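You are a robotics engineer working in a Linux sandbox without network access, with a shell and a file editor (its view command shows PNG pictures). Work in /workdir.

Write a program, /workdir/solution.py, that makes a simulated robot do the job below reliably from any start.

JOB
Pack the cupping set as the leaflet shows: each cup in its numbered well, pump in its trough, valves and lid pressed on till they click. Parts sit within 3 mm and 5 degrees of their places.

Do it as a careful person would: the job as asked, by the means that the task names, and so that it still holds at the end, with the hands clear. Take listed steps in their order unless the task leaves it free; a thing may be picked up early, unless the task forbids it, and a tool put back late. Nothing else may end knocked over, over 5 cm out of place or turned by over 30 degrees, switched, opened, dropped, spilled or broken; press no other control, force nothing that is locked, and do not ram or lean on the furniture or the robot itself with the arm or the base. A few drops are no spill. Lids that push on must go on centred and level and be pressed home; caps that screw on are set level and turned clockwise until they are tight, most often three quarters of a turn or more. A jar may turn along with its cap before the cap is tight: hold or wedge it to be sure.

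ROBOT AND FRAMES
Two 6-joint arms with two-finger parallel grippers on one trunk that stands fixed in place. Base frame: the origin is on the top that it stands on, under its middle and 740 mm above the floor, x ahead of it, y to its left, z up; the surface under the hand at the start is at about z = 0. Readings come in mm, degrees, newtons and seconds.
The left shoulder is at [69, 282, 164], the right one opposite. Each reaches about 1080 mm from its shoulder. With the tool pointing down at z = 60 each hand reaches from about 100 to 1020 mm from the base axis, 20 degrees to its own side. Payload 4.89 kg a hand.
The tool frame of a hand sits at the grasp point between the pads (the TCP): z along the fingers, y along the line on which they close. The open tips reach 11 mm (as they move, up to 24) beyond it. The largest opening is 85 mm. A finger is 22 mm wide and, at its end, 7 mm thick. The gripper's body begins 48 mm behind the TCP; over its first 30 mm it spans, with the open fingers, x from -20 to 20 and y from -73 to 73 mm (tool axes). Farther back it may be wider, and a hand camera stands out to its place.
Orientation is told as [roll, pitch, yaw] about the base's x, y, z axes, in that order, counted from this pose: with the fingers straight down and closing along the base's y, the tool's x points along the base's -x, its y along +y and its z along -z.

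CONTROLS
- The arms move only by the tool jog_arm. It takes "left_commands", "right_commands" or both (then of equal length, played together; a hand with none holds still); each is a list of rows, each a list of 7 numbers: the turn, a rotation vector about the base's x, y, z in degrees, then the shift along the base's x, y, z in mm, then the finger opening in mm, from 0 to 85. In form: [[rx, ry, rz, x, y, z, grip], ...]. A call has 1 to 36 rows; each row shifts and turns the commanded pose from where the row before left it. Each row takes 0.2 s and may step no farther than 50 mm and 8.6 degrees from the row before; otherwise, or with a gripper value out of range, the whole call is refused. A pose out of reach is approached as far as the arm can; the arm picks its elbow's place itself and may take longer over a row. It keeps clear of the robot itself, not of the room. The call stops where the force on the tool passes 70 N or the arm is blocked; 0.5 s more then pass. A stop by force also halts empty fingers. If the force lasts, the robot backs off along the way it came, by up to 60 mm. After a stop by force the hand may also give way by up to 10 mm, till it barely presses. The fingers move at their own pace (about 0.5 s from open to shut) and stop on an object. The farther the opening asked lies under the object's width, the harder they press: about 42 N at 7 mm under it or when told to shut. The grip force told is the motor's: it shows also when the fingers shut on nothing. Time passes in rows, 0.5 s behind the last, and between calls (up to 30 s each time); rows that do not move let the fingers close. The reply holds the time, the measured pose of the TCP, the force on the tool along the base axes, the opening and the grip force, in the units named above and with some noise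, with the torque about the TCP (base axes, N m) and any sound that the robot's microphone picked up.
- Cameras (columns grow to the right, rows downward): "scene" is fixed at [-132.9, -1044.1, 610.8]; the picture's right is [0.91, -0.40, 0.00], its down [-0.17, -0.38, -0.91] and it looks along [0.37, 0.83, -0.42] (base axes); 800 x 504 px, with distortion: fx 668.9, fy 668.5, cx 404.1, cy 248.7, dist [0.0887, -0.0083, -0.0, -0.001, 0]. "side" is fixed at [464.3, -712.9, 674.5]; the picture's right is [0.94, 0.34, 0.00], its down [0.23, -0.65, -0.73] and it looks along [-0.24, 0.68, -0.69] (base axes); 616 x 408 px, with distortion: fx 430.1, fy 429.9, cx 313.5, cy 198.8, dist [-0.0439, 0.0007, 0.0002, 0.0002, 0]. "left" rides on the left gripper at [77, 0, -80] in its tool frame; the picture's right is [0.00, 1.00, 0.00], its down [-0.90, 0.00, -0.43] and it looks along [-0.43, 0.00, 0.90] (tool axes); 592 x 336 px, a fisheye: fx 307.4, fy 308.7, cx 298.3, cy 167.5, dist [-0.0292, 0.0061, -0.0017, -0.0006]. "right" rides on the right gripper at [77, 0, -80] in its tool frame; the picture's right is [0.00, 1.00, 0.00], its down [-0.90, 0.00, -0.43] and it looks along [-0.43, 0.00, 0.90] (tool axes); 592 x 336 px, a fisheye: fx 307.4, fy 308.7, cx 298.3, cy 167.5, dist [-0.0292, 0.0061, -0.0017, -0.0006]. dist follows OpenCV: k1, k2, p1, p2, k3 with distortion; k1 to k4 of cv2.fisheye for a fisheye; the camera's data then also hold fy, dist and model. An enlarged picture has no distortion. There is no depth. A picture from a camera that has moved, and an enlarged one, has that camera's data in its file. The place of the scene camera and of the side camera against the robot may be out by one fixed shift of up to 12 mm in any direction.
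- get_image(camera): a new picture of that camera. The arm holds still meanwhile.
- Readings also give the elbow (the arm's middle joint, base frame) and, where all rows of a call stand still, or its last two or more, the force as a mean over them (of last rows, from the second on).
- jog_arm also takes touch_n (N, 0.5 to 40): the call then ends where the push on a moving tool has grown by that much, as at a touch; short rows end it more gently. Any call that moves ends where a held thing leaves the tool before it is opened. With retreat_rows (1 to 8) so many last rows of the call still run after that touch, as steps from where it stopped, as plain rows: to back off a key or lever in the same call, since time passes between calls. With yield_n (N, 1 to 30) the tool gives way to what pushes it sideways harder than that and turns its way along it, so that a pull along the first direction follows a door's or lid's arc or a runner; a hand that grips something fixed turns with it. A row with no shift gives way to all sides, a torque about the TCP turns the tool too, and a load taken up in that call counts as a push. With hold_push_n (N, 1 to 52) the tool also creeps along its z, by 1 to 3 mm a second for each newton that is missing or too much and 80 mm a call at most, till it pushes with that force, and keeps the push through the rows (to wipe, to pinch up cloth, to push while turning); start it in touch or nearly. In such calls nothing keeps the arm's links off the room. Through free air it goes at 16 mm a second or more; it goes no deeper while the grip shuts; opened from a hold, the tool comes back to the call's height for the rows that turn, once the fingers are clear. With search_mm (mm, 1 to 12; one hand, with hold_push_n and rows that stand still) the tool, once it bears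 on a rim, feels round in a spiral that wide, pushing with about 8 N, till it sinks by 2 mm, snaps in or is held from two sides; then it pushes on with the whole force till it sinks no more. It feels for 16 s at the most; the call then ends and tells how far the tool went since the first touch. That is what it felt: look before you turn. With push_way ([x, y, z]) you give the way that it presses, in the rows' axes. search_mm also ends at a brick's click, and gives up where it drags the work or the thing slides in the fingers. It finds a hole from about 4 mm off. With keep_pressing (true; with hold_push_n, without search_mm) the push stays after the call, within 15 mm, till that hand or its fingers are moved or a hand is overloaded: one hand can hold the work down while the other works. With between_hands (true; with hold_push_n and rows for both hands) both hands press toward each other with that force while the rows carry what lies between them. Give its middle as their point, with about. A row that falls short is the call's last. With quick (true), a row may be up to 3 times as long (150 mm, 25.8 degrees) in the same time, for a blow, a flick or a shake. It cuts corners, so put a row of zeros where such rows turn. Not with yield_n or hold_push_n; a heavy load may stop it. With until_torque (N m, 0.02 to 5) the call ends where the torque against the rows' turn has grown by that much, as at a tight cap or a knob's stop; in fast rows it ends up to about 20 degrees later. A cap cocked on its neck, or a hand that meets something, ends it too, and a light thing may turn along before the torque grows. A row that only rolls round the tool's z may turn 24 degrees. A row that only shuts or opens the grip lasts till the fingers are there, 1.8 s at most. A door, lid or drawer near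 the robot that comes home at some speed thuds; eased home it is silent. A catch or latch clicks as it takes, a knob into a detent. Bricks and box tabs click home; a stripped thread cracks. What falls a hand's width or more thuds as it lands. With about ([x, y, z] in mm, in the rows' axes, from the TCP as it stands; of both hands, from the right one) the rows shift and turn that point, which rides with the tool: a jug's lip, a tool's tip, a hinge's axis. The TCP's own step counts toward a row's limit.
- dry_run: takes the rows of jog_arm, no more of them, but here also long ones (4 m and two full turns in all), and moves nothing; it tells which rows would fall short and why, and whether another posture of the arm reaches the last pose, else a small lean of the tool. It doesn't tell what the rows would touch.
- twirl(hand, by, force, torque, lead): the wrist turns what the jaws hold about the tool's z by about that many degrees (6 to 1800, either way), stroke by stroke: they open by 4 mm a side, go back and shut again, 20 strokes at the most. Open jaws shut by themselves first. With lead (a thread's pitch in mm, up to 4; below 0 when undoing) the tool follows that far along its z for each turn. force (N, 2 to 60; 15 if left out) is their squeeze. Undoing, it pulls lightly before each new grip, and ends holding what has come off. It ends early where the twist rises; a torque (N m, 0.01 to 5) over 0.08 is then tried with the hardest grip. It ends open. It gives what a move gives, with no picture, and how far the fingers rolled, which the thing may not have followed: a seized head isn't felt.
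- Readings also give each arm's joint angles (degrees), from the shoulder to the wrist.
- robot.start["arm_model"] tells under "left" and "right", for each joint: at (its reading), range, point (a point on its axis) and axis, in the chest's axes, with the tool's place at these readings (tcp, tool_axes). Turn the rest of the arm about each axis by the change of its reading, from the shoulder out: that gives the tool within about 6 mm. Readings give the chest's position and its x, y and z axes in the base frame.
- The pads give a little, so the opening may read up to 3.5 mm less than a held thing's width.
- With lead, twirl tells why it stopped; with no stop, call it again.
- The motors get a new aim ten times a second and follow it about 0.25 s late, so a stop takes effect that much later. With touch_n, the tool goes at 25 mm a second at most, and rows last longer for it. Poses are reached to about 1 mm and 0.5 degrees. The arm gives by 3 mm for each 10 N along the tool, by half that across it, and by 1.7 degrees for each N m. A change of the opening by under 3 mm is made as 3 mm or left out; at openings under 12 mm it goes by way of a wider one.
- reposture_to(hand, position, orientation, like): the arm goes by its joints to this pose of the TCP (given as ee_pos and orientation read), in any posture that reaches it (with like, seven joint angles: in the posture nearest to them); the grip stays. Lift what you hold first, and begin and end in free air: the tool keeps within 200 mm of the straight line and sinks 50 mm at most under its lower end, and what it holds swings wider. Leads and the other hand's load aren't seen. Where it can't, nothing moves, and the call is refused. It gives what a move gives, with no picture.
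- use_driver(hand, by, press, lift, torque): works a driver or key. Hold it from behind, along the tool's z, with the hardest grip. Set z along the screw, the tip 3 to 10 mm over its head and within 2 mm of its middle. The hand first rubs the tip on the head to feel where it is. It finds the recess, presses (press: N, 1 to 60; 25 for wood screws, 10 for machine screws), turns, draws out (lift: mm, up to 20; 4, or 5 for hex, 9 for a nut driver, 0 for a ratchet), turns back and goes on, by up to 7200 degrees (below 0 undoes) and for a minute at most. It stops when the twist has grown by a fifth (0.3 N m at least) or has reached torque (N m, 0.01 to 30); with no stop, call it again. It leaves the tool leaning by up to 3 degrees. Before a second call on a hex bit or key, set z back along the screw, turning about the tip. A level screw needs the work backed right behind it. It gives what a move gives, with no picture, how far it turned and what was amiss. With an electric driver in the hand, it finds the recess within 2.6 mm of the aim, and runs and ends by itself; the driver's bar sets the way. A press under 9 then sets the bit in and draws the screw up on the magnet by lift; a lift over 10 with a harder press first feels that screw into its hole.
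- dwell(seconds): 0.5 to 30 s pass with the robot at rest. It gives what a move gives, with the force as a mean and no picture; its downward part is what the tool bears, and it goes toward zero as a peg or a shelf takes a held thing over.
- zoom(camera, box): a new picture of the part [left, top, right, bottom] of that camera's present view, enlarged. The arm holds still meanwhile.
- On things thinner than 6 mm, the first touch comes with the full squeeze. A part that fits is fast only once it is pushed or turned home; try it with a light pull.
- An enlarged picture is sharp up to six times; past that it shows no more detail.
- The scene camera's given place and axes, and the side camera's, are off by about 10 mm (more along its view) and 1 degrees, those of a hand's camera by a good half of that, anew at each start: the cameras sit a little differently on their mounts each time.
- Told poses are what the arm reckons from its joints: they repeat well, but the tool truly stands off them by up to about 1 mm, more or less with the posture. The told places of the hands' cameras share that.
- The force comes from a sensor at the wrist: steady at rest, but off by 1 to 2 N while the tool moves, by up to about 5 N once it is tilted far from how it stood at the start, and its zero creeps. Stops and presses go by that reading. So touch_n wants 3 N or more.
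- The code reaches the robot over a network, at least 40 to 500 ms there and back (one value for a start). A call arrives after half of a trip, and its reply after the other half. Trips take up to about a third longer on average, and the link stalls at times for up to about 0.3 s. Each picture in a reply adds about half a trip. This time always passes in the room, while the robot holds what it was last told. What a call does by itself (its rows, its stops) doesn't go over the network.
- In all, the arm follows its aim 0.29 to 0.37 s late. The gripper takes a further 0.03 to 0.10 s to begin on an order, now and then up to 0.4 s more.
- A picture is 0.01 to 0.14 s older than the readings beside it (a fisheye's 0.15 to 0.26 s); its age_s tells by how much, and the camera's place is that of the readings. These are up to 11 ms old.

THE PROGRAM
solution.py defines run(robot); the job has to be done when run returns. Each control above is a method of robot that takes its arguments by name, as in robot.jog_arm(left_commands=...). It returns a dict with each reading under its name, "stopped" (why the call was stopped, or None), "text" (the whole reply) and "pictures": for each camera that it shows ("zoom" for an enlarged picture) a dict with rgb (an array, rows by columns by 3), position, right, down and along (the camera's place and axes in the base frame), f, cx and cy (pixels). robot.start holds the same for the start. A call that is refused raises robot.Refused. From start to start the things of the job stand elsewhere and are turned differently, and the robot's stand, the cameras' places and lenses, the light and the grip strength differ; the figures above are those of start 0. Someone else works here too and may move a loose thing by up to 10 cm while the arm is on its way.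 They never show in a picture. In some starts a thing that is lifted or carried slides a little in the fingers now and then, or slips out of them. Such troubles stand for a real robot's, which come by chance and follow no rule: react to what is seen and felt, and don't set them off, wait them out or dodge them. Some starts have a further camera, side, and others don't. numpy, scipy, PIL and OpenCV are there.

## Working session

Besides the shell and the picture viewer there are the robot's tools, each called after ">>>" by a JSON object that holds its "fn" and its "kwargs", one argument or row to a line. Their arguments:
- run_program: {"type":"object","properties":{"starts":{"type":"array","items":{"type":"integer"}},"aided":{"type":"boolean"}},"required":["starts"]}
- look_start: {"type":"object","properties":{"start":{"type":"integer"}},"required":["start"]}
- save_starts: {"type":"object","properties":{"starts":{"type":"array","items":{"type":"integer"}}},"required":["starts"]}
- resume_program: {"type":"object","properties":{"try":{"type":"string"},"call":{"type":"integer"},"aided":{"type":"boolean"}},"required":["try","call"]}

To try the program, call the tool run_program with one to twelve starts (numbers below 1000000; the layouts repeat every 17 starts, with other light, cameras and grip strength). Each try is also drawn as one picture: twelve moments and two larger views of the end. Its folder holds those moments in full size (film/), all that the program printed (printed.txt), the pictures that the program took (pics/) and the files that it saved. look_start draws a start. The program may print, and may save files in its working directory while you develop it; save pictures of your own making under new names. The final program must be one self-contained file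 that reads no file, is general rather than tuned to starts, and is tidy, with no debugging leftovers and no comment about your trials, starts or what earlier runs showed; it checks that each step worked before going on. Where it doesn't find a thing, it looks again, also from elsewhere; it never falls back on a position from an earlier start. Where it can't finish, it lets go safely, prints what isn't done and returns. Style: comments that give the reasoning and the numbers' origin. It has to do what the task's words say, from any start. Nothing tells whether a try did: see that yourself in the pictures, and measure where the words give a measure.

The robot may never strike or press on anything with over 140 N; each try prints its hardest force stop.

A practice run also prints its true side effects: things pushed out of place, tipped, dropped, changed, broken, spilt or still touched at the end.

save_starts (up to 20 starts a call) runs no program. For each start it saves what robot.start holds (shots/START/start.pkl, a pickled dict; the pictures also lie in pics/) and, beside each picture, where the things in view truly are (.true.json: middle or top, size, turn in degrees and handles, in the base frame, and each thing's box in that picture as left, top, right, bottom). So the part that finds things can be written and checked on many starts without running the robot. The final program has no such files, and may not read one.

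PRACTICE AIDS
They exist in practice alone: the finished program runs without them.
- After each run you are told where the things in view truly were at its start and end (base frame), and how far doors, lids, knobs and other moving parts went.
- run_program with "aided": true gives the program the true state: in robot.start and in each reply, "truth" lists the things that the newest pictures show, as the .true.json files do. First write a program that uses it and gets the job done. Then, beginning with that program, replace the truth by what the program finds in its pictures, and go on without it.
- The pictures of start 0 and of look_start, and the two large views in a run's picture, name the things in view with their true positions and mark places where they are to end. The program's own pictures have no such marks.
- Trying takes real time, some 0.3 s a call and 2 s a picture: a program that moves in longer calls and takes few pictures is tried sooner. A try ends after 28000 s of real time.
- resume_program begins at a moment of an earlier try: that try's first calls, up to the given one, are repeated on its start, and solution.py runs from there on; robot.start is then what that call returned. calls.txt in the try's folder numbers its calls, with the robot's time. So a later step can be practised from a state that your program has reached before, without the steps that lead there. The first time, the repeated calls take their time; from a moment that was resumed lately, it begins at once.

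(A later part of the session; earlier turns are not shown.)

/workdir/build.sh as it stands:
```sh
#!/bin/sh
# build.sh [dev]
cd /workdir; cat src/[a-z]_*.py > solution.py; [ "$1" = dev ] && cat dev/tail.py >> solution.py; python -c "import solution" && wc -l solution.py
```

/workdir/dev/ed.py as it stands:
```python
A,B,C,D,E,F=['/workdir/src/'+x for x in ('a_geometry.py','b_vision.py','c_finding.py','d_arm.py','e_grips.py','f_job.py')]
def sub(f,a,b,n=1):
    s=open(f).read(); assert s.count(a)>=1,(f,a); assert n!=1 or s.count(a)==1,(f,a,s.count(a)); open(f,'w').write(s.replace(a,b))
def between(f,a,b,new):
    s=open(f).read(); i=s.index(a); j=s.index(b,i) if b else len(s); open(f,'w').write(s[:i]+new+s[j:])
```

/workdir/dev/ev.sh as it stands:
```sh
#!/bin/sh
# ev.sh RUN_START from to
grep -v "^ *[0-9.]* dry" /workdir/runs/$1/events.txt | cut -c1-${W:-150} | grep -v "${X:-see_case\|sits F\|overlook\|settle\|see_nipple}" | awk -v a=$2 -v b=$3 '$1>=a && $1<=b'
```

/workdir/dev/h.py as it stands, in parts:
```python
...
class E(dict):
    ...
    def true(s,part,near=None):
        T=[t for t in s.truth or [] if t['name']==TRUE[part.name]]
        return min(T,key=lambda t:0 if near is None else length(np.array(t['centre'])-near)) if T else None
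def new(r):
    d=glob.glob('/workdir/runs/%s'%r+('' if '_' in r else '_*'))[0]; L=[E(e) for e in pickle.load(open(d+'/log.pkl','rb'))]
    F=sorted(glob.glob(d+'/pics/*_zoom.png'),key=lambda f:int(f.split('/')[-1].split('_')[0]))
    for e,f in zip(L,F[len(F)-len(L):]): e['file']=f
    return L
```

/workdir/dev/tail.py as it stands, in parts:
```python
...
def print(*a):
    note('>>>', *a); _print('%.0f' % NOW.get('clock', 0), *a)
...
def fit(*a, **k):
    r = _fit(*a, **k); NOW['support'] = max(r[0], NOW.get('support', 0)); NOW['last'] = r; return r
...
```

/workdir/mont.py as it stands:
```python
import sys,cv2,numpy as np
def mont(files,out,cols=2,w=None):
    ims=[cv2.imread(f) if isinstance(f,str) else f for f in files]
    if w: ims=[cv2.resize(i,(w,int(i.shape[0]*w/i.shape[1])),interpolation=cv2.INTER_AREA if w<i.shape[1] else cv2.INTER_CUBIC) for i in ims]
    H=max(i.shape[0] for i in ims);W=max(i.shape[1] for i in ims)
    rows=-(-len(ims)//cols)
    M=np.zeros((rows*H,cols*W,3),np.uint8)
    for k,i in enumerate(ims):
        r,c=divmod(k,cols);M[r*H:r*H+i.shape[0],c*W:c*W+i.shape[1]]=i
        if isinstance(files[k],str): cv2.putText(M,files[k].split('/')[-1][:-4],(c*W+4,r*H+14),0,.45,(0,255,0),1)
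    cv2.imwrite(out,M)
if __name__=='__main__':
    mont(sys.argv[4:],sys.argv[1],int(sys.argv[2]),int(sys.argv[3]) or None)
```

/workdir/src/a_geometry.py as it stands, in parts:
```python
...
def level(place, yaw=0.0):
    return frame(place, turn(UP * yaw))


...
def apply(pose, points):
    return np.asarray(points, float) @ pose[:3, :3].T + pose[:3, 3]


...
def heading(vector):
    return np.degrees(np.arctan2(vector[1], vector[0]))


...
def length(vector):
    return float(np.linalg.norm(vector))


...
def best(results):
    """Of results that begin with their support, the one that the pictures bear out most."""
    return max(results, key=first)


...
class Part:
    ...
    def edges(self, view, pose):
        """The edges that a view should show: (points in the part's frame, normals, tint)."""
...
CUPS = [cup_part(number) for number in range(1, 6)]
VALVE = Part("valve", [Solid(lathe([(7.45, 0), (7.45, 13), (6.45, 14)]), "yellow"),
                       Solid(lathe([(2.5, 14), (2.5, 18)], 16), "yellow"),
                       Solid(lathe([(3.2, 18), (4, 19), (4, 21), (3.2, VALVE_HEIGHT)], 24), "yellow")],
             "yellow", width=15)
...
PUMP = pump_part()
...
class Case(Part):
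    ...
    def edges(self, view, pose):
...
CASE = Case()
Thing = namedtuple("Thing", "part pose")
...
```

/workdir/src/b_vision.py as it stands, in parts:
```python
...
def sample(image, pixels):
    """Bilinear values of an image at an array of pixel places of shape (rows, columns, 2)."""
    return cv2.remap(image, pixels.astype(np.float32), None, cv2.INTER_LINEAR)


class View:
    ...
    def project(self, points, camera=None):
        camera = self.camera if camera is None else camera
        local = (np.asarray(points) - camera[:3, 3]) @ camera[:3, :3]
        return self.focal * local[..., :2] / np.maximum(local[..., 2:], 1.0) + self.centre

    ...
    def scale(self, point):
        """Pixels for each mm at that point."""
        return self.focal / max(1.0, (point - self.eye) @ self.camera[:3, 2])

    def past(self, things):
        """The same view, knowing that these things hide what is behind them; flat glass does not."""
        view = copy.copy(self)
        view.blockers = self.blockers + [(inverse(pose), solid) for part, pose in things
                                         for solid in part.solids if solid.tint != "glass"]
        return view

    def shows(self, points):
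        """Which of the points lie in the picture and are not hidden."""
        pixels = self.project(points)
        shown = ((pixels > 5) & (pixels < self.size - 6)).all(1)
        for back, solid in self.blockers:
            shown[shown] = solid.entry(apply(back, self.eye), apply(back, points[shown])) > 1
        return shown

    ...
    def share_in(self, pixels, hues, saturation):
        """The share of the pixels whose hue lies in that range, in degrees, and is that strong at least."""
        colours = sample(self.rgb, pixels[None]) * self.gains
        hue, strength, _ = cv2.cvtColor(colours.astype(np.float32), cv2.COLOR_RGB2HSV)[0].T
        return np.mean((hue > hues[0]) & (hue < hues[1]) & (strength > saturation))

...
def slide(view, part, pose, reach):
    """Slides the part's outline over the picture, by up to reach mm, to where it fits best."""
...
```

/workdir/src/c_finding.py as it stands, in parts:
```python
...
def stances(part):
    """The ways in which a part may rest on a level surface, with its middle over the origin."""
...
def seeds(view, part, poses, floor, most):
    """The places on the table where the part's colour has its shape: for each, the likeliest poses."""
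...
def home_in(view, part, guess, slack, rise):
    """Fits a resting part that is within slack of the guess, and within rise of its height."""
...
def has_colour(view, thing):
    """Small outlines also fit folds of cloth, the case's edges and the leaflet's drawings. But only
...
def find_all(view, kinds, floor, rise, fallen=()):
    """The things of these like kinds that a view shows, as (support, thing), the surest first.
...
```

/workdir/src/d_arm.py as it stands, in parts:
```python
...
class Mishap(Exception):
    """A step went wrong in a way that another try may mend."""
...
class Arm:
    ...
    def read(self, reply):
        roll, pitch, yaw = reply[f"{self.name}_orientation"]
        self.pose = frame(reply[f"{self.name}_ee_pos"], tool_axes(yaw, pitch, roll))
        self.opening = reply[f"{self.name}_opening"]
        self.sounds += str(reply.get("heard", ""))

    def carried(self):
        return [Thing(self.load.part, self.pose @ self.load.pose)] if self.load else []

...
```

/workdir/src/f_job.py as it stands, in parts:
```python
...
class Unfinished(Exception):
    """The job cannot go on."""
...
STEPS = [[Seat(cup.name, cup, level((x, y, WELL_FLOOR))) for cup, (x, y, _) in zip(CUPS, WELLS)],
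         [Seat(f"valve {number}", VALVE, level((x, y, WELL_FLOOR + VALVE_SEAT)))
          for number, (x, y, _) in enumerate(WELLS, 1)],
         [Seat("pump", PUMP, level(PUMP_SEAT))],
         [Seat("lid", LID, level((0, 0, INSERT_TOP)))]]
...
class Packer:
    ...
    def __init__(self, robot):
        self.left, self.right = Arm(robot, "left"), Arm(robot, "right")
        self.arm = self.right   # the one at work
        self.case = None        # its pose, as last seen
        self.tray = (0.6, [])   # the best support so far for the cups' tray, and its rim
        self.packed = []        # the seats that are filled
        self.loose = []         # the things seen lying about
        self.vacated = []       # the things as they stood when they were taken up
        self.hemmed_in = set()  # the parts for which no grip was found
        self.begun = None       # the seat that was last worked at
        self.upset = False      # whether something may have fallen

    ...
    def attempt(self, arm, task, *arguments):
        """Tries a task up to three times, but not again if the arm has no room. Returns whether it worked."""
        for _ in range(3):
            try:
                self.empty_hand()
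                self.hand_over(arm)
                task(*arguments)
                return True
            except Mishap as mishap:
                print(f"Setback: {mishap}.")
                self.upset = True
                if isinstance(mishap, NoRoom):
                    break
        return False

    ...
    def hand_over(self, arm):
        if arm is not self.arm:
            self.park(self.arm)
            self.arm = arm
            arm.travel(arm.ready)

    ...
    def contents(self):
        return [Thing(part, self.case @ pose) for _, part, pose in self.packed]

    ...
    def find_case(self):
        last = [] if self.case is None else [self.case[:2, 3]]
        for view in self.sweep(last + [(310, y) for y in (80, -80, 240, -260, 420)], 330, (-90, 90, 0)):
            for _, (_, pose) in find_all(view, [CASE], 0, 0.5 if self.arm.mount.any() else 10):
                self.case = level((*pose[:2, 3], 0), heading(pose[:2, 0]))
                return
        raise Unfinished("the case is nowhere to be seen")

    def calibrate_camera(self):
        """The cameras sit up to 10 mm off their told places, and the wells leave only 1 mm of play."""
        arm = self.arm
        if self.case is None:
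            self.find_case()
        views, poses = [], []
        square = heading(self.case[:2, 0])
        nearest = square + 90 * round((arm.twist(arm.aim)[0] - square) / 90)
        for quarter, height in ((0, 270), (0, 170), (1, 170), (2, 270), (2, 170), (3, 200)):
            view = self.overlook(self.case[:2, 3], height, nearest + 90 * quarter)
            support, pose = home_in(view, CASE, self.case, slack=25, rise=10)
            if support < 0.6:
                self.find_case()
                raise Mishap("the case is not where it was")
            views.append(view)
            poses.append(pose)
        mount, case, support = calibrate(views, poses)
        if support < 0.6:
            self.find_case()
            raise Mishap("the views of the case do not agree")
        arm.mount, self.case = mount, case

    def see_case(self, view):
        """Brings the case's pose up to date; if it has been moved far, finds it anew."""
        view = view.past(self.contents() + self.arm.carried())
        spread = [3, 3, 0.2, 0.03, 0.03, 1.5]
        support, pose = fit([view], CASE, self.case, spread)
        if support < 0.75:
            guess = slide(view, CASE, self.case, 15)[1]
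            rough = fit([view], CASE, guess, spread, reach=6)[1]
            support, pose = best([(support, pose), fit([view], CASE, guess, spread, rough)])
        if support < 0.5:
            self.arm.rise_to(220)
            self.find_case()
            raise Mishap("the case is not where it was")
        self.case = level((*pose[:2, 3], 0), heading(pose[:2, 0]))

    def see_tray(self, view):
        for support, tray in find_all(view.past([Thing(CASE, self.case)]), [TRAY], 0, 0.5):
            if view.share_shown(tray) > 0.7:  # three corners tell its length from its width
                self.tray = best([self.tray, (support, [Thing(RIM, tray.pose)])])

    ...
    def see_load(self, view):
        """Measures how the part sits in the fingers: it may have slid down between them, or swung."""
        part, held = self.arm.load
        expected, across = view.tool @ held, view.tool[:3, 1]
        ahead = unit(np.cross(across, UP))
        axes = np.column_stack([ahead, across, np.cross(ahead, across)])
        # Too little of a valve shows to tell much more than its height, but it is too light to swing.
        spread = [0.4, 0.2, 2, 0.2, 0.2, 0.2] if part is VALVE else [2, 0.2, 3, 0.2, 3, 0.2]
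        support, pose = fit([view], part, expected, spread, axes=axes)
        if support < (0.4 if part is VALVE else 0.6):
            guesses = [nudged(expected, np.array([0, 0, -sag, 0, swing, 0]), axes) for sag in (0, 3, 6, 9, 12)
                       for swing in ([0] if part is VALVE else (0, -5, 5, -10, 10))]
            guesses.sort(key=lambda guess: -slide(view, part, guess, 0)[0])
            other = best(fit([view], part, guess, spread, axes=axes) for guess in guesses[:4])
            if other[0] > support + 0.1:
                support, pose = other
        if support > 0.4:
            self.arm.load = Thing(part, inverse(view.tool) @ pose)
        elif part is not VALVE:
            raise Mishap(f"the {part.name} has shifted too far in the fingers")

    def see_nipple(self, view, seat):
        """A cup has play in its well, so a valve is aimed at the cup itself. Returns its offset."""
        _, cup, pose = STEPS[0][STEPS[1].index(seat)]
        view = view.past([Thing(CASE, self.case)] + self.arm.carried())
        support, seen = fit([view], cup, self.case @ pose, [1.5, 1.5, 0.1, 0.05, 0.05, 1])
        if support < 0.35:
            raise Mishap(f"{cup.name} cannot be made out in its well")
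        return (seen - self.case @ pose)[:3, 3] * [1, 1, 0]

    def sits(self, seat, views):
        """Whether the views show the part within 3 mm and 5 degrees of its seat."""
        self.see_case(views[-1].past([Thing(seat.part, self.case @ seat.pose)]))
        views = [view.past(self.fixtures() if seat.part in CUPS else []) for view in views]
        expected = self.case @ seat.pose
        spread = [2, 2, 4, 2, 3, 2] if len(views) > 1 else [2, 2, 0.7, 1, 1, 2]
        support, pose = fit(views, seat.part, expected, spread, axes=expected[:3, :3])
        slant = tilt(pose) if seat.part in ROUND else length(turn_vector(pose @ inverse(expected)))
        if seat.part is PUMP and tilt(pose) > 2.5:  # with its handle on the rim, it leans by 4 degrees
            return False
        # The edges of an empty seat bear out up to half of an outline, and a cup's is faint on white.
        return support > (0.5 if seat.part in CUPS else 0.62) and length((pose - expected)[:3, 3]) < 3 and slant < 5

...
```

```bash
cd /workdir && cat > /tmp/e.py <<'EOF'
exec(open('dev/ed.py').read())
between(F,"    def see_case(","    def see_tray(",'''    def see_case(self, view):
        """Brings the case's pose up to date. It bears out over 0.7 of its edges, but only from 0.4
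        up behind the pump or through the lid; so a weak fit is also held against other poses."""
        whole = view.past(self.arm.carried())
        view = whole.past(self.contents())
        spread = [3, 3, 0.2, 0.03, 0.03, 1.5]
        support, pose = fit([view], CASE, self.case, spread)
        if support < 0.75:
            guess = slide(view, CASE, self.case, 15)[1]
            near = fit([view], CASE, guess, spread, fit([view], CASE, guess, spread, reach=6)[1])
            far = [(share - 0.15, found.pose) for share, found in find_all(whole, [CASE], 0, 0.5)]
            support, pose = best([(support, pose), near] + far)
        veiled = len(self.packed) >= len(STEPS[0] + STEPS[1])
        if support < (0.33 if veiled else 0.55) or length((pose - self.case)[:3, 3]) > 25:
            self.lose_case("the case is not where it was")
        self.case = level((*pose[:2, 3], 0), heading(pose[:2, 0]))

''')
sub(F,'''                self.case = level((*pose[:2, 3], 0), heading(pose[:2, 0]))
                return
        raise Unfinished("the case is nowhere to be seen")
''','''                self.case, self.case_known = level((*pose[:2, 3], 0), heading(pose[:2, 0])), True
                return
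        raise Unfinished("the case is nowhere to be seen")

    def lose_case(self, reason):
        """The next attempt looks for it, once the hand is empty and does not block the view."""
        self.case_known = False
        raise Mishap(reason)
''')
sub(F,'''        if self.case is None:
            self.find_case()
        views, poses''','''        views, poses''')
sub(F,'''                self.find_case()
                raise Mishap("the case is not where it was")
''','''                self.lose_case("the case is not where it was")
''')
sub(F,'''            self.find_case()
            raise Mishap("the views of the case do not agree")
''','''            self.lose_case("the views of the case do not agree")
''')
sub(F,'''                self.hand_over(arm)
                task(''','''                self.hand_over(arm)
                if not self.case_known:
                    self.find_case()
                task(''')
sub(F,'''        self.case = None        # its pose, as last seen
''','''        self.case = None        # its pose, as last seen
        self.case_known = False
''')
sub(F,'''        """A cup has play in its well, so a valve is aimed at the cup itself. Returns its offset."""''',
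'''        """A cup has play in its well, so a valve is aimed at the cup itself, if that shows. Returns its offset."""''')
sub(F,'''        if support < 0.35:
            raise Mishap(f"{cup.name} cannot be made out in its well")
        return (seen - self.case @ pose)[:3, 3] * [1, 1, 0]''','''        return (seen - self.case @ pose)[:3, 3] * [1, 1, 0] if support > 0.35 else np.zeros(3)''')
sub(F,'''        elif part is not VALVE:
            raise''','''        elif support < 0.3 and part is not VALVE:
            raise''')
sub(F,'''        # The edges of an empty seat bear out up to half of an outline, and a cup's is faint on white.
        return support > (0.5 if seat.part in CUPS else 0.62) and length((pose - expected)[:3, 3]) < 3 and slant < 5''',
'''        # The edges of an empty seat bear out up to 0.4 of an outline, and a cup's is faint on white.
        shown = support > (0.47 if seat.part in CUPS else 0.6)
        return shown and length((pose - expected)[:3, 3]) < 3 and slant < 5''')
EOF
python /tmp/e.py && ./build.sh dev
```

```text
1720 solution.py
```

>>> {"fn": "run_program", "kwargs": {
  "starts": [31,18,27,33,14,10],
  "aided": true
}}

```text
start 31: the program ran to its end; ended at 941 s after 478 calls; force stops 0; side effects: none; picture: runs/033_start31/film.png
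truly, at the start (base frame, mm): cupping case middle [247.0, -58.0, 17.0], turned 96.0 degrees; largest suction cup middle [442.0, -446.0, 36.0], turned -86.0 degrees; large suction cup middle [431.0, -286.0, 36.0], turned -86.0 degrees; middle suction cup middle [355.0, -417.0, 36.0], turned -86.0 degrees; small suction cup middle [442.0, -366.0, 36.0], turned -86.0 degrees; smallest suction cup middle [353.0, -316.0, 36.0], turned -86.0 degrees; hand suction pump middle [270.0, 249.0, 18.0], turned -90.0 degrees; yellow valve middle [251.0, -286.0, 15.0], turned 94.0 degrees; yellow valve middle [254.0, -332.0, 15.0], turned 94.0 degrees; yellow valve middle [257.0, -378.0, 15.0], turned 94.0 degrees; yellow valve middle [260.0, -424.0, 15.0], turned 94.0 degrees; yellow valve middle [263.0, -470.0, 15.0], turned 94.0 degrees; cupping case lid middle [410.0, 245.0, 62.0], turned -90.0 degrees; cupping set leaflet middle [630.0, -40.0, 133.0], turned -90.0 degrees; black pump tray middle [355.0, 245.0, 7.0], turned -90.0 degrees; black cupping tray middle [342.0, -372.0, 6.0], turned -86.0 degrees
truly, at the end (base frame, mm): cupping case middle [247.0, -58.0, 17.0], turned 96.0 degrees; largest suction cup middle [220.0, -149.0, 38.0], turned -85.0 degrees; large suction cup middle [215.0, -80.0, 38.0], turned -145.0 degrees; middle suction cup middle [208.0, -17.0, 38.0], turned -66.0 degrees; small suction cup middle [202.0, 37.0, 38.0], turned -56.0 degrees; smallest suction cup middle [273.0, 44.0, 38.0], turned -84.0 degrees; hand suction pump middle [290.0, -86.0, 31.0], turned 97.0 degrees; yellow valve middle [220.0, -149.0, 73.0], turned 129.0 degrees; yellow valve middle [215.0, -80.0, 73.0], turned 128.0 degrees; yellow valve middle [208.0, -17.0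, 73.0], turned 159.0 degrees; yellow valve middle [202.0, 37.0, 73.0], turned 99.0 degrees; yellow valve middle [273.0, 44.0, 73.0], turned 99.0 degrees; cupping case lid middle [247.0, -58.0, 74.0], turned -84.0 degrees
269 Setback: the cup 4 is no longer under the fingers.
930 The cupping set is packed.

start 18: the program ran to its end; ended at 953 s after 565 calls; force stops 0; side effects: none; picture: runs/033_start18/film.png
truly, at the start (base frame, mm): cupping case middle [258.0, 98.0, 17.0], turned -30.0 degrees; largest suction cup middle [380.0, -323.0, 36.0], turned -103.0 degrees; large suction cup middle [416.0, -168.0, 36.0], turned -103.0 degrees; middle suction cup middle [305.0, -270.0, 36.0], turned -103.0 degrees; small suction cup middle [403.0, -247.0, 36.0], turned -103.0 degrees; smallest suction cup middle [333.0, -174.0, 36.0], turned -103.0 degrees; hand suction pump middle [184.0, 371.0, 14.0], turned -87.0 degrees; yellow valve middle [244.0, -115.0, 15.0], turned 77.0 degrees; yellow valve middle [233.0, -160.0, 15.0], turned 77.0 degrees; yellow valve middle [223.0, -204.0, 15.0], turned 77.0 degrees; yellow valve middle [212.0, -249.0, 15.0], turned 77.0 degrees; yellow valve middle [202.0, -294.0, 15.0], turned 77.0 degrees; cupping case lid middle [421.0, 398.0, 62.0], turned -91.0 degrees; black pump tray middle [366.0, 399.0, 7.0], turned -91.0 degrees; cupping set leaflet middle [634.0, 98.0, 133.0], turned -90.0 degrees; black cupping tray middle [306.0, -224.0, 6.0], turned -103.0 degrees
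truly, at the end (base frame, mm): cupping case middle [258.0, 98.0, 17.0], turned -30.0 degrees; largest suction cup middle [201.0, 173.0, 38.0], turned -103.0 degrees; large suction cup middle [261.0, 140.0, 38.0], turned -97.0 degrees; middle suction cup middle [315.0, 106.0, 38.0], turned -86.0 degrees; small suction cup middle [362.0, 79.0, 38.0], turned -57.0 degrees; smallest suction cup middle [326.0, 17.0, 38.0], turned -104.0 degrees; hand suction pump middle [211.0, 79.0, 31.0], turned -30.0 degrees; yellow valve middle [261.0, 140.0, 73.0], turned 76.0 degrees; yellow valve middle [201.0, 173.0, 73.0], turned 122.0 degrees; yellow valve middle [315.0, 106.0, 73.0], turned 77.0 degrees; yellow valve middle [362.0, 79.0, 73.0], turned 76.0 degrees; yellow valve middle [326.0, 17.0, 73.0], turned 106.0 degrees; cupping case lid middle [258.0, 98.0, 74.0], turned -30.0 degrees
344 Setback: the valve is no longer under the fingers.
739 Setback: the pump has shifted too far in the fingers.
945 The cupping set is packed.

start 27: the program ran to its end; ended at 1601 s after 721 calls; force stops 0; side effects: none; picture: runs/033_start27/film.png
truly, at the start (base frame, mm): cupping case middle [309.0, -52.0, 17.0], turned 21.0 degrees; largest suction cup middle [424.0, -471.0, 36.0], turned -94.0 degrees; large suction cup middle [434.0, -311.0, 36.0], turned -94.0 degrees; middle suction cup middle [341.0, -430.0, 36.0], turned -94.0 degrees; small suction cup middle [434.0, -391.0, 36.0], turned -94.0 degrees; smallest suction cup middle [353.0, -331.0, 36.0], turned -94.0 degrees; hand suction pump middle [264.0, 237.0, 18.0], turned 96.0 degrees; yellow valve middle [255.0, -287.0, 15.0], turned 86.0 degrees; yellow valve middle [252.0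, -333.0, 15.0], turned 86.0 degrees; yellow valve middle [249.0, -379.0, 15.0], turned 86.0 degrees; yellow valve middle [246.0, -425.0, 15.0], turned 86.0 degrees; yellow valve middle [243.0, -471.0, 15.0], turned 86.0 degrees; cupping case lid middle [461.0, 336.0, 57.0], turned -9.0 degrees; cupping set leaflet middle [626.0, -42.0, 133.0], turned -88.0 degrees; black cupping tray middle [334.0, -385.0, 6.0], turned -94.0 degrees; black pump tray middle [352.0, 264.0, 7.0], turned -92.0 degrees
truly, at the end (base frame, mm): cupping case middle [309.0, -52.0, 17.0], turned 21.0 degrees; largest suction cup middle [216.0, -51.0, 38.0], turned -87.0 degrees; large suction cup middle [279.0, -25.0, 38.0], turned -104.0 degrees; middle suction cup middle [337.0, -3.0, 38.0], turned -118.0 degrees; small suction cup middle [390.0, 17.0, 38.0], turned -125.0 degrees; smallest suction cup middle [415.0, -51.0, 38.0], turned -88.0 degrees; hand suction pump middle [293.0, -101.0, 31.0], turned 22.0 degrees; yellow valve middle [216.0, -51.0, 73.0], turned 91.0 degrees; yellow valve middle [279.0, -25.0, 74.0], turned 91.0 degrees; yellow valve middle [390.0, 17.0, 73.0], turned 92.0 degrees; yellow valve middle [337.0, -3.0, 73.0], turned 92.0 degrees; yellow valve middle [415.0, -51.0, 73.0], turned 91.0 degrees; cupping case lid middle [309.0, -52.0, 74.0], turned 21.0 degrees
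674 Setback: the right hand cannot get hold of the valve.
1252 Setback: the right hand cannot get hold of the valve.
1461 Setback: the lid left the fingers.
1592 The cupping set is packed.

start 33: the program ran to its end; ended at 819 s after 456 calls; force stops 0; side effects: none; picture: runs/033_start33/film.png
truly, at the start (base frame, mm): cupping case middle [298.0, 16.0, 17.0], turned 20.0 degrees; largest suction cup middle [407.0, -395.0, 36.0], turned -90.0 degrees; large suction cup middle [407.0, -235.0, 36.0], turned -90.0 degrees; middle suction cup middle [322.0, -360.0, 36.0], turned -90.0 degrees; small suction cup middle [412.0, -315.0, 36.0], turned -90.0 degrees; smallest suction cup middle [327.0, -260.0, 36.0], turned -90.0 degrees; hand suction pump middle [220.0, 309.0, 18.0], turned -84.0 degrees; yellow valve middle [227.0, -224.0, 15.0], turned 90.0 degrees; yellow valve middle [227.0, -270.0, 15.0], turned 90.0 degrees; yellow valve middle [227.0, -316.0, 15.0], turned 90.0 degrees; yellow valve middle [227.0, -362.0, 15.0], turned 90.0 degrees; yellow valve middle [227.0, -408.0, 15.0], turned 90.0 degrees; cupping case lid middle [359.0, 321.0, 62.0], turned -84.0 degrees; cupping set leaflet middle [588.0, -3.0, 133.0], turned -89.0 degrees; black cupping tray middle [312.0, -315.0, 6.0], turned -90.0 degrees; black pump tray middle [304.0, 315.0, 7.0], turned -84.0 degrees
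truly, at the end (base frame, mm): cupping case middle [298.0, 16.0, 17.0], turned 20.0 degrees; largest suction cup middle [203.0, 21.0, 38.0], turned -86.0 degrees; large suction cup middle [269.0, 45.0, 38.0], turned -100.0 degrees; middle suction cup middle [328.0, 65.0, 38.0], turned -98.0 degrees; small suction cup middle [381.0, 84.0, 38.0], turned -159.0 degrees; smallest suction cup middle [404.0, 16.0, 38.0], turned -89.0 degrees; hand suction pump middle [281.0, -32.0, 31.0], turned 19.0 degrees; yellow valve middle [203.0, 21.0, 73.0], turned 93.0 degrees; yellow valve middle [269.0, 45.0, 73.0], turned 95.0 degrees; yellow valve middle [328.0, 65.0, 73.0], turned 94.0 degrees; yellow valve middle [381.0, 84.0, 73.0], turned 95.0 degrees; yellow valve middle [404.0, 16.0, 73.0], turned 94.0 degrees; cupping case lid middle [298.0, 16.0, 74.0], turned -160.0 degrees
807 The cupping set is packed.

start 14: the program ran to its end; ended at 1160 s after 530 calls; force stops 0; side effects: none; picture: runs/033_start14/film.png
truly, at the start (base frame, mm): cupping case middle [247.0, -58.0, 17.0], turned 96.0 degrees; largest suction cup middle [442.0, -446.0, 36.0], turned -86.0 degrees; large suction cup middle [431.0, -286.0, 36.0], turned -86.0 degrees; middle suction cup middle [355.0, -417.0, 36.0], turned -86.0 degrees; small suction cup middle [442.0, -366.0, 36.0], turned -86.0 degrees; smallest suction cup middle [353.0, -316.0, 36.0], turned -86.0 degrees; hand suction pump middle [270.0, 249.0, 18.0], turned -90.0 degrees; yellow valve middle [251.0, -286.0, 15.0], turned 94.0 degrees; yellow valve middle [254.0, -332.0, 15.0], turned 94.0 degrees; yellow valve middle [257.0, -378.0, 15.0], turned 94.0 degrees; yellow valve middle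 [260.0, -424.0, 15.0], turned 94.0 degrees; yellow valve middle [263.0, -470.0, 15.0], turned 94.0 degrees; cupping case lid middle [410.0, 245.0, 62.0], turned -90.0 degrees; cupping set leaflet middle [630.0, -40.0, 133.0], turned -90.0 degrees; black cupping tray middle [342.0, -372.0, 6.0], turned -86.0 degrees; black pump tray middle [355.0, 245.0, 7.0], turned -90.0 degrees
truly, at the end (base frame, mm): cupping case middle [247.0, -58.0, 17.0], turned 96.0 degrees; largest suction cup middle [220.0, -149.0, 38.0], turned -82.0 degrees; large suction cup middle [213.0, -80.0, 38.0], turned 14.0 degrees; middle suction cup middle [207.0, -18.0, 38.0], turned -95.0 degrees; small suction cup middle [201.0, 38.0, 38.0], turned -123.0 degrees; smallest suction cup middle [273.0, 44.0, 38.0], turned -95.0 degrees; hand suction pump middle [289.0, -86.0, 31.0], turned 96.0 degrees; yellow valve middle [220.0, -149.0, 73.0], turned 130.0 degrees; yellow valve middle [213.0, -80.0, 73.0], turned 130.0 degrees; yellow valve middle [207.0, -18.0, 73.0], turned 160.0 degrees; yellow valve middle [201.0, 38.0, 73.0], turned 104.0 degrees; yellow valve middle [273.0, 44.0, 73.0], turned 103.0 degrees; cupping case lid middle [247.0, -58.0, 74.0], turned -84.0 degrees
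172 Setback: the cup 2 left the fingers.
1150 The cupping set is packed.

start 10: the program ran to its end; ended at 899 s after 474 calls; force stops 0; side effects: none; picture: runs/033_start10/film.png
truly, at the start (base frame, mm): cupping case middle [309.0, -52.0, 17.0], turned 21.0 degrees; largest suction cup middle [424.0, -471.0, 36.0], turned -94.0 degrees; large suction cup middle [434.0, -311.0, 36.0], turned -94.0 degrees; middle suction cup middle [341.0, -430.0, 36.0], turned -94.0 degrees; small suction cup middle [434.0, -391.0, 36.0], turned -94.0 degrees; smallest suction cup middle [353.0, -331.0, 36.0], turned -94.0 degrees; hand suction pump middle [264.0, 237.0, 18.0], turned 96.0 degrees; yellow valve middle [255.0, -287.0, 15.0], turned 86.0 degrees; yellow valve middle [252.0, -333.0, 15.0], turned 86.0 degrees; yellow valve middle [249.0, -379.0, 15.0], turned 86.0 degrees; yellow valve middle [246.0, -425.0, 15.0], turned 86.0 degrees; yellow valve middle [243.0, -471.0, 15.0], turned 86.0 degrees; cupping case lid middle [461.0, 336.0, 57.0], turned -9.0 degrees; yellow t-shirt middle [293.0, -671.0, 32.0], its own corners (two of the hem, then the upper outer ends) [[214.0, -675.0, 1.0], [286.0, -667.0, 1.0], [343.0, -769.0, 1.0], [238.0, -594.0, 1.0]], the middle of its top edge [377.0, -693.0, 5.0], 20% lying open; cupping set leaflet middle [626.0, -42.0, 133.0], turned -88.0 degrees; black pump tray middle [352.0, 264.0, 7.0], turned -92.0 degrees
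truly, at the end (base frame, mm): cupping case middle [309.0, -52.0, 17.0], turned 21.0 degrees; largest suction cup middle [215.0, -51.0, 38.0], turned -47.0 degrees; large suction cup middle [279.0, -26.0, 38.0], turned -101.0 degrees; middle suction cup middle [339.0, -3.0, 38.0], turned -14.0 degrees; small suction cup middle [389.0, 17.0, 38.0], turned -41.0 degrees; smallest suction cup middle [415.0, -50.0, 38.0], turned -87.0 degrees; hand suction pump middle [294.0, -102.0, 31.0], turned 21.0 degrees; yellow valve middle [215.0, -51.0, 73.0], turned 92.0 degrees; yellow valve middle [279.0, -26.0, 73.0], turned 93.0 degrees; yellow valve middle [339.0, -3.0, 73.0], turned 90.0 degrees; yellow valve middle [389.0, 17.0, 73.0], turned 91.0 degrees; yellow valve middle [415.0, -50.0, 73.0], turned 92.0 degrees; cupping case lid middle [309.0, -52.0, 74.0], turned 21.0 degrees
125 Setback: the cup 1 left the fingers.
890 The cupping set is packed.
```

```bash
cd /workdir && W=150 dev/ev.sh 033_start27 300 560 | grep -v "pic .*sweep" | head -48; grep -n "snap\|press\|touch z 8" runs/033_start27/events.txt | cut -c1-100
```

```text
 302.5 pic 37 #183 insert/aim_at [413.9 -52.   87.9  20.8   0.9]
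 302.5    see_load s0.68 [-0.5  0.1 46.9] pitch 0.8 err [-0.8 -0.9  2. ] yaw 5.8/-87 tilt 2.3/1 moved [-0.9  0.6  3.1]
 310.6    feel_to touch z 8.4
 317.6    sits True s0.86 [1.  0.8 0.2] err [ 0.5 -0.6  0.2] yaw 20.9/-88 tilt 0.2/0
 321.9 pic 39 #196 pack/pick [ 269.7 -272.4  142.1   47.2   10. ]
 321.9    see_loose v(253,-333) v(256,-287) v(247,-425) v(250,-379) v(243,-471)
 328.6 pic 40 #199 grasp/reach_round [ 260.9 -282.8   64.4   45.6    9.8]
 334.2    feel_to touch z 5.4
 336.1    reach_round s0.00 err [ 0.5 -0.3 -0.1] yaw 0.5/86 tilt 0.1/0 tool [ 256.5 -286.3   32.4   45.5   10. ]
 341.2    grasp valve open 14.8 held [-3.8  0.  28.5]
 344.0 pic 41 #209 pack/insert [214.5 -50.1 148.3  50.7  10. ]
 344.0    see_load s0.86 [-4.2 -0.  29.4] pitch 9.8 err [-0.   0.2 -1.4] yaw 5.7/91 tilt 0.8/0 moved [-0.1 -0.2 -0.5]
 348.7 pic 42 #213 insert/aim_at [226.2 -36.3 127.5  50.7  10. ]
 348.7    see_load s0.77 [-4.2 -0.  29.1] pitch 9.7 err [ 0.7 -0.  -0.9] yaw 5.7/91 tilt 0.8/0 moved [ 0.2  0.5 -0.2]
 356.6    feel_to touch z 62.6
 366.0    feel_to touch z 85.1
 368.5 #223 jog_arm None snap
 373.6    sits True s1.00 [ 1.3 -0.3 -0.1] err [-0.2 -0.6 -0.1] yaw 20.9/91 tilt 0.1/0
 377.8 pic 44 #232 pack/pick [ 282.6 -303.1  143.3   45.2   20. ]
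 377.8    see_loose v(252,-333) v(244,-472) v(247,-426)
 384.4 pic 45 #235 grasp/reach_round [ 262.  -324.2   63.    45.7   20.1]
 389.9    feel_to touch z 6.0
 391.8    reach_round s0.00 err [ 0.3 -0.4 -0.2] yaw 0.8/86 tilt 0.1/0 tool [ 254.3 -331.4   33.1   45.8   19.9]
 397.3    grasp valve open 14.8 held [-7.9  0.  29.1]
 400.3 pic 46 #245 pack/insert [280.2 -23.9 150.3  50.9  20.4]
 400.3    see_load s0.91 [-8.7  0.  30.6] pitch 20.2 err [-0.3  0.2 -2.4] yaw 6.0/91 tilt 0.4/0 moved [ 0.  -0.3 -0.8]
 405.0 pic 47 #249 insert/aim_at [291.4 -10.  129.6  50.9  20.4]
 405.0    see_load s0.83 [-8.5  0.1 30. ] pitch 20.2 err [-0.1  0.2 -1.5] yaw 6.0/91 tilt 1.5/0 moved [-0.  -0.1 -0.5]
 413.0    feel_to touch z 62.0
 414.9 #253 jog_arm None snap
 420.2    sits True s1.00 [ 0.5  1.1 -0.1] err [ 0.3  0.4 -1.1] yaw 20.9/91 tilt 0.1/0
 424.5 pic 49 #262 pack/pick [ 293.9 -377.9  143.2   45.3   30.1]
 424.5    see_loose v(244,-472) v(246,-425)
 432.2 pic 50 #265 grasp/reach_round [ 260.8 -410.4   60.7   44.8   30.1]
 437.8    feel_to touch z 6.3
 439.7    reach_round s0.00 err [ 0.5 -0.1  1. ] yaw -0.1/86 tilt 0.0/0 tool [ 249.5 -422.1   34.2   44.9   30. ]
 444.8    grasp valve open 14.8 held [-11.1   0.   26.7]
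 448.4 pic 51 #275 pack/insert [340.3  -0.3 148.9  51.   30.1]
 448.4    see_load s0.90 [-12.4  -0.1  28.9] pitch 30.2 err [ 0.1 -0.3 -1.3] yaw 6.3/92 tilt 1.0/0 moved [-0.8  0.2  0.9]
 453.1 pic 52 #279 insert/aim_at [351.1  13.  128.9  51.1  30.1]
 453.1    see_load s0.83 [-12.    0.1  28.3] pitch 30.1 err [-0.2  0.  -0.6] yaw 6.3/92 tilt 1.3/0 moved [-0.7 -0.1  1. ]
 458.8    feel_to touch z 62.4
 468.5    feel_to touch z 85.1
 471.0 #288 jog_arm None snap
 476.1    sits True s1.00 [-0.3  0.3 -0.1] err [ 0.3  0.1 -0.1] yaw 20.9/92 tilt 0.1/0
 481.0 pic 54 #297 pack/pick [ 285.6 -482.7  143.5  -15.2   20.3]
 481.0    see_loose v(249,-379)
 485.5 pic 55 #301 pack/pick [ 290.8 -367.2  144.    14.7   20.3]
48: 173.9    feel_to touch z 8.0
64: 220.9    feel_to touch z 8.6
96: 310.6    feel_to touch z 8.4
114: 366.0    feel_to touch z 85.1
115: 368.5 #223 jog_arm None snap
133: 414.9 #253 jog_arm None snap
151: 468.5    feel_to touch z 85.1
152: 471.0 #288 jog_arm None snap
172: 533.2    feel_to touch z 85.1
173: 538.2 #330 jog_arm None snap
361:1361.6    feel_to touch z 84.5
362:1364.1 #606 jog_arm None snap
420:1587.2 #712 jog_arm None snap
```

```bash
cd /workdir && W=170 dev/ev.sh 033_start18 680 860 | grep -v "pic .*sweep" | head -40
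```

```text
 685.8    park right [ 429.7 -215.3  950.1] [24.5, -11.3, 0.0, 57.8, 136.4, 114.7, 0.2]
 694.2    see_loose l(419,399) p(184,371)
 717.2 pic 71 #454 pack/pick [222.9 276.4 145.7 -97.   36.2]
 717.2    see_loose p(183,371) l(419,399)
 725.6 pic 72 #457 grasp/reach_round [197.1 331.6  61.5 -96.9  36.1]
 729.9    reach_round s0.00 err [-1.1 -0.3 -0.8] yaw -87.1/-87 tilt 0.2/0 tool [189.6 348.3  34.3 -96.7  35.7]
 735.7    grasp pump open 27.5 held [ 6.1 -0.  31. ]
 739.0 pic 73 #465 pack/insert [232.6  72.8 230.4 -39.9  36.5]
 739.0 >>> Setback: the pump has shifted too far in the fingers.
 748.6    feel_to touch z 102.6
 791.9    see_loose p(331,-237) l(419,399)
 791.9    see_loose p(331,-236) l(419,399)
 791.9    see_loose p(330,-236) l(419,399)
 791.9    study s0.96 [ 330.4 -236.2   18.1] err [-0.6 -0.2  0.1] yaw -8.5/-8 tilt 0.8/1
 826.9 pic 80 #494 pack/pick [ 323.  -232.4  144.8   -8.4    1. ]
 826.9    see_loose p(331,-236) l(419,399)
 835.4 pic 81 #497 grasp/reach_round [ 323.3 -234.6   70.2   -8.4    0.1]
 839.8    reach_round s0.00 err [-0.5 -0.2 -0.3] yaw -8.6/-8 tilt 0.5/1 tool [ 323.4 -235.1   33.6   -8.6    0.5]
 845.5    grasp pump open 27.5 held [-7.4  0.  15.9]
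 848.8 pic 82 #505 pack/insert [203.6  83.6 224.8 -30.4   0.5]
 848.8    see_load s0.84 [-7.7  0.  16.1] pitch 0.2 err [ 0.2 -0.4 -0.3] yaw -30.5/-30 tilt 1.0/1 moved [ 0.   0.3 -0.2]
 855.2 pic 83 #509 insert/aim_at [203.3  83.4  73.4 -30.4   0.5]
 855.2    see_load s0.82 [-7.7  0.  16.1] pitch 0.2 err [-0.1  0.4 -0.7] yaw -30.6/-30 tilt 0.7/1 moved [-0.6 -0.3 -0.5]
```

```bash
cd /workdir && W=150 dev/ev.sh 033_start27 476 680 | head -42; grep -h "grasp pump" runs/02[2-9]_start{1,18,35}/events.txt runs/03*_start18/events.txt
```

```text
 476.1    sits True s1.00 [-0.3  0.3 -0.1] err [ 0.3  0.1 -0.1] yaw 20.9/92 tilt 0.1/0
 481.0 pic 54 #297 pack/pick [ 285.6 -482.7  143.5  -15.2   20.3]
 481.0    see_loose v(249,-379)
 485.5 pic 55 #301 pack/pick [ 290.8 -367.2  144.    14.7   20.3]
 485.5    see_loose v(245,-472) v(250,-379)
 492.2 pic 56 #304 grasp/reach_round [ 263.3 -374.7   63.4   14.7   20.3]
 497.8    feel_to touch z 6.0
 499.7    reach_round s0.00 err [ 0.2 -0.3  0.8] yaw -0.1/86 tilt 0.2/0 tool [ 252.1 -378.5   34.1   15.    20.2]
 504.8    grasp valve open 14.8 held [-6.6 -0.  28.8]
 508.5 pic 57 #314 pack/insert [392.7  18.6 148.9  20.6  20.3]
 508.5    see_load s0.89 [-8.  -0.2 31.4] pitch 20.2 err [ 0.6  0.3 -2.3] yaw 5.6/92 tilt 0.7/0 moved [ 0.  -0.2  0.7]
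 513.2 pic 58 #318 insert/aim_at [409.2  24.1 130.4  20.6  20.3]
 513.2    see_load s0.85 [-8.4 -0.1 31.6] pitch 20.2 err [ 0.3 -0.1 -2.1] yaw 5.6/92 tilt 1.1/0 moved [-0.7  0.1  0.9]
 523.7    feel_to touch z 61.3
 533.2    feel_to touch z 85.1
 538.2 #330 jog_arm None snap
 543.4    sits True s1.00 [ 1.2  0.5 -0.1] err [ 0.3 -0.4 -0.1] yaw 21.0/92 tilt 0.2/0
 548.6 pic 60 #339 pack/pick [ 285.6 -482.5  143.4  -15.1   20.2]
 548.6    see_loose 
 556.6    see_tray 0.81 [ 333.9 -385.     0.7   86.4    0.3]
 556.6    see_loose v(242,-471)
 566.7 pic 62 #347 pack/pick [ 283.4 -482.1  143.2  -14.9   20. ]
 566.7    see_loose 
 574.6    see_tray 0.82 [ 333.6 -385.5    0.7   86.3    0.3]
 574.6    see_loose v(242,-471)
 584.4 pic 64 #355 pack/pick [ 283.5 -482.6  142.7  -14.9   20.2]
 584.4    see_loose 
 592.3    see_tray 0.82 [ 333.6 -385.5    0.7   86.3    0.3]
 592.3    see_loose v(243,-470)
 602.4 pic 66 #363 pack/pick [ 284.2 -481.1  143.4  -15.2   20.2]
 602.4    see_loose 
 610.7    see_tray 0.82 [ 333.6 -385.5    0.7   86.3    0.3]
 610.7    see_loose v(243,-471)
 620.6 pic 68 #371 pack/pick [ 283.7 -481.6  143.4  -14.8   20.1]
 620.6    see_loose 
 628.8    see_tray 0.82 [ 333.6 -385.5    0.7   86.3    0.3]
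 628.8    see_loose v(243,-471)
 638.9 pic 70 #379 pack/pick [ 283.6 -481.7  143.2  -15.4   20.3]
 638.9    see_loose 
 646.7    see_tray 0.82 [ 333.6 -385.5    0.7   86.3    0.3]
 646.7    see_loose v(242,-471)
 656.4 pic 72 #387 pack/pick [ 283.9 -481.5  143.2  -15.2   20.5]
 634.3    grasp pump open 27.2 held [ 7.   0.  33.3]
 698.6    grasp pump open 27.6 held [ 6.7  0.  16.1]
1560.2    grasp pump open 26.4 held [-4.2 -0.  28.4]
1677.3    grasp pump open 27.5 held [-7.5  0.  16. ]
 735.7    grasp pump open 27.5 held [ 6.1 -0.  31. ]
 845.5    grasp pump open 27.5 held [-7.4  0.  15.9]grep: runs/02[2-9]_start1/events.txt: No such file or directory
```

```bash
cd /workdir && cat > /tmp/t.py <<'EOF'
exec(open('/workdir/dev/h.py').read())
L=new('033_start18'); M=new('033_start27')
ims=[cv2.resize(cv2.imread(e.file),(500,500)) for e in (L[72],L[73],M[49],M[54],M[60],M[61])]
print([ (e.tag,e.clock) for e in M[58:66]]); print(L[73].true(PUMP))
cv2.imwrite('/workdir/view/a.png',np.vstack([np.hstack(ims[k:k+3]) for k in (0,3)]))
EOF
python /tmp/t.py
```

```text
[('insert/aim_at', 513.2), ('sweep/overlook', 543.4), ('pack/pick', 548.6), ('sweep/overlook', 556.6), ('pack/pick', 566.7), ('sweep/overlook', 574.6), ('pack/pick', 584.4), ('sweep/overlook', 592.3)]
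{'name': 'hand suction pump', 'centre': [219.0, 68.0, 189.0], 'size': [164.0, 56.0, 28.0], 'yaw': -4.0, 'tilt': 59, 'foot_top_z': [110.0, 268.0]}
```

View /workdir/view/a.png

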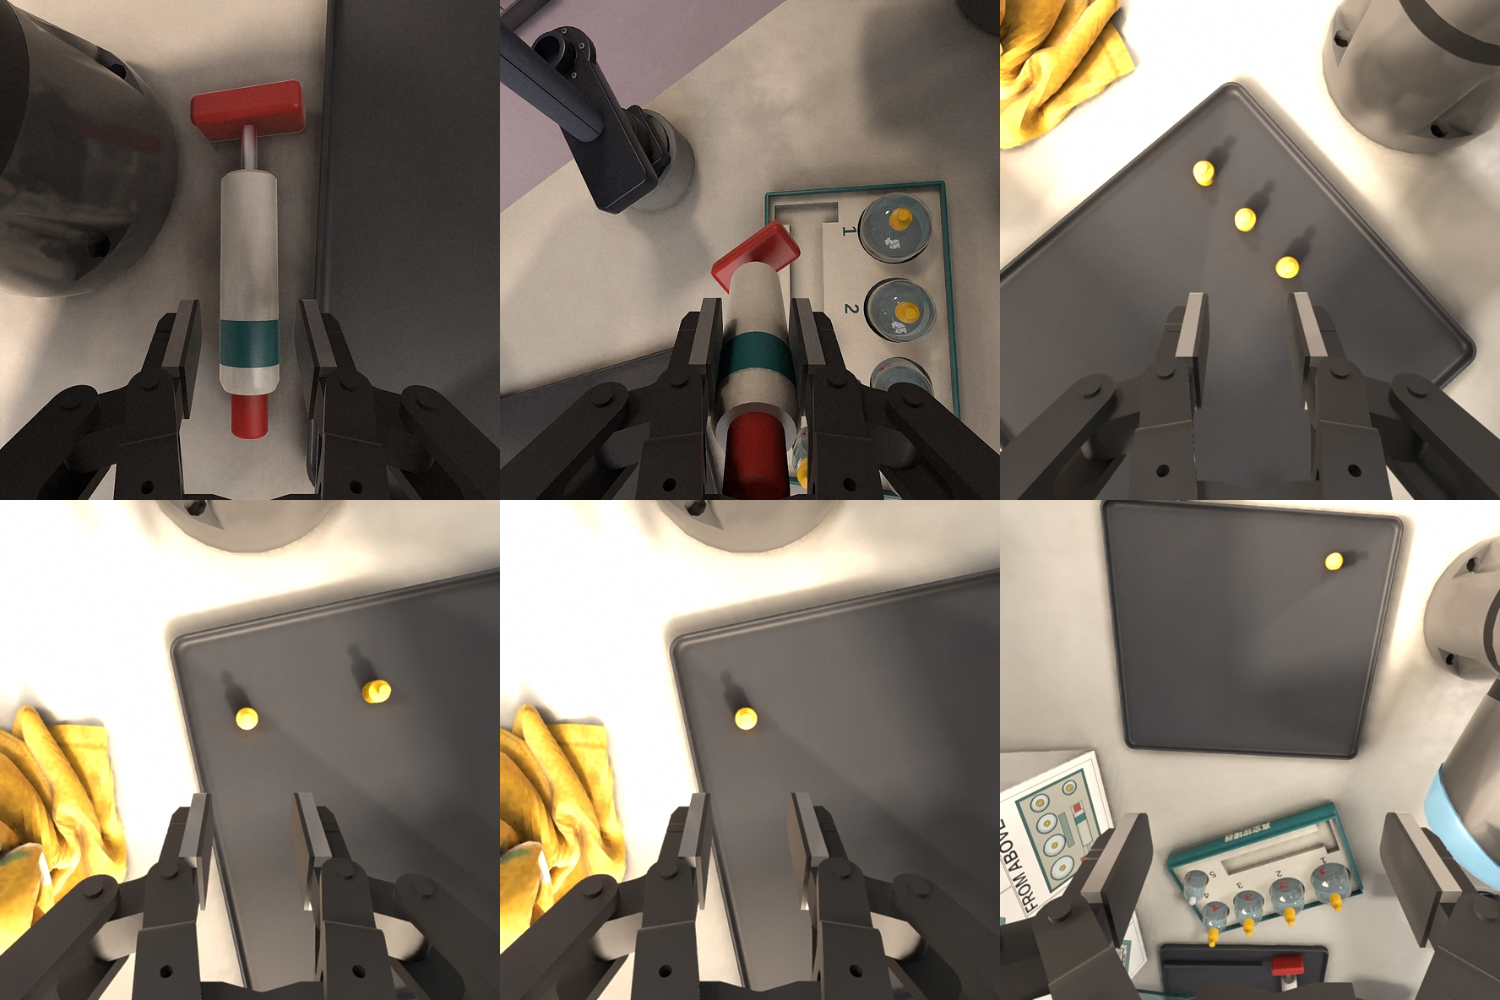

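```bash
cd /workdir && cat > /tmp/t.py <<'EOF'
exec(open('/workdir/dev/h.py').read())
M=new('033_start27')
for i in (49,54,60):
    e=M[i]; v=e.view(); print(i,v.gains)
    for k,poses in enumerate(seeds(v,VALVE,stances(VALVE),4,60)):
        p=poses[0]
        if p[1,3]>-520 and 230<p[0,3]<270:
            sc,q=slide(v,VALVE,p,12); s,q=home_in(v,VALVE,q,6,1)
            pts,n,_=VALVE.edges(v,q)[0]; m=apply(q,VALVE.middle); ins=v.project(apply(q,pts))-1.2*v.scale(m)*n
            col=sample(v.rgb,ins[None])[0]
            print('  ',k,p[:3,3],round(sc,2),round(s,2),has_colour(v,Thing(VALVE,q)),v.share_in(ins,(30,70),.25),np.median(col,0))
EOF
python /tmp/t.py; cat dev/t13.py | head -40
```

```text
49 [0.91 1.   1.11]
   0 [ 249. -378.    4.] 0.5 0.83 False 0.5 [255.  253.  120.5]
   1 [ 243. -468.    4.] 0.39 0.67 True 0.5833333333333334 [253.  243.  114.5]
   3 [ 246. -423.    4.] 0.46 0.58 True 0.5833333333333334 [255.  252.  106.5]
54 [0.91 1.   1.11]
   0 [ 249. -381.    4.] 0.57 0.85 True 0.6153846153846154 [253. 212.  53.]
   4 [ 243. -471.    4.] 0.35 0.5 False 0.3333333333333333 [255.  254.5 144.5]
60 [0.91 0.99 1.11]
   3 [ 243. -471.    4.] 0.35 0.5 False 0.4166666666666667 [255. 254. 141.]
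exec(open('/workdir/dev/t12.py').read().split("if __name__")[0])
from multiprocessing import Pool
SEATS=sum(STEPS,[])
class R:
    class Refused(Exception): pass
    def dry_run(s,**k): return {'text':'every row is in reach'}
def one(n):
    L=layout(n); case,pump,lid=things(n); P=Packer.__new__(Packer); P.case=case; P.packed=[]; out=[]
    P.tray=(1,[Thing(RIM,level((*t['centre'][:2],0),t['yaw'])) for t in L.get('black cupping tray',[])[:1]])
    loose=[Thing(c,level((*L[TRUE[c.name]][0]['centre'][:2],4))) for c in CUPS if TRUE[c.name] in L]+[Thing(VALVE,level((*v['centre'][:2],4))) for v in L.get('yellow valve',[])]+[Thing(PUMP,pump),Thing(LID,lid)]
    P.loose=loose; P.vacated=[]
    for seat in SEATS:
        arm=P.arm=FA('right' if seat.part in ROUND else 'left'); arm.robot=R(); arm.grip=85
        T=[t for t in P.loose if t.part is seat.part]
        if not T: out.append('?'); P.packed.append(seat); continue
        thing=min(T,key=lambda t:length(middle_of(t)-case[:3,3]))
        g,serves=P.plan_grip(thing,seat)
        if g is None: out.append(seat.name+':NONE')
        else:
            tool=thing.pose@g; s='%.0f'%tilt(tool@frame(axes=DOWN))
            if seat.part is PUMP:
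                e=Rotation.from_matrix(g[:3,:3]@DOWN).as_euler('xyz',degrees=True); s='pump%s along %.0f'%(e.round(),apply(g,UP*fingertip(28))[0])
            out.append(s+('' if serves else '!')+('(i%.0f)'%intrusion(tool) if intrusion(tool)>-20 else ''))
        P.loose=P.others(thing); P.packed.append(seat); P.vacated.append(thing)
    return '%d '%n+' '.join(out)
with Pool(2) as p:
    for s in p.map(one,range(17)): print(s)
```

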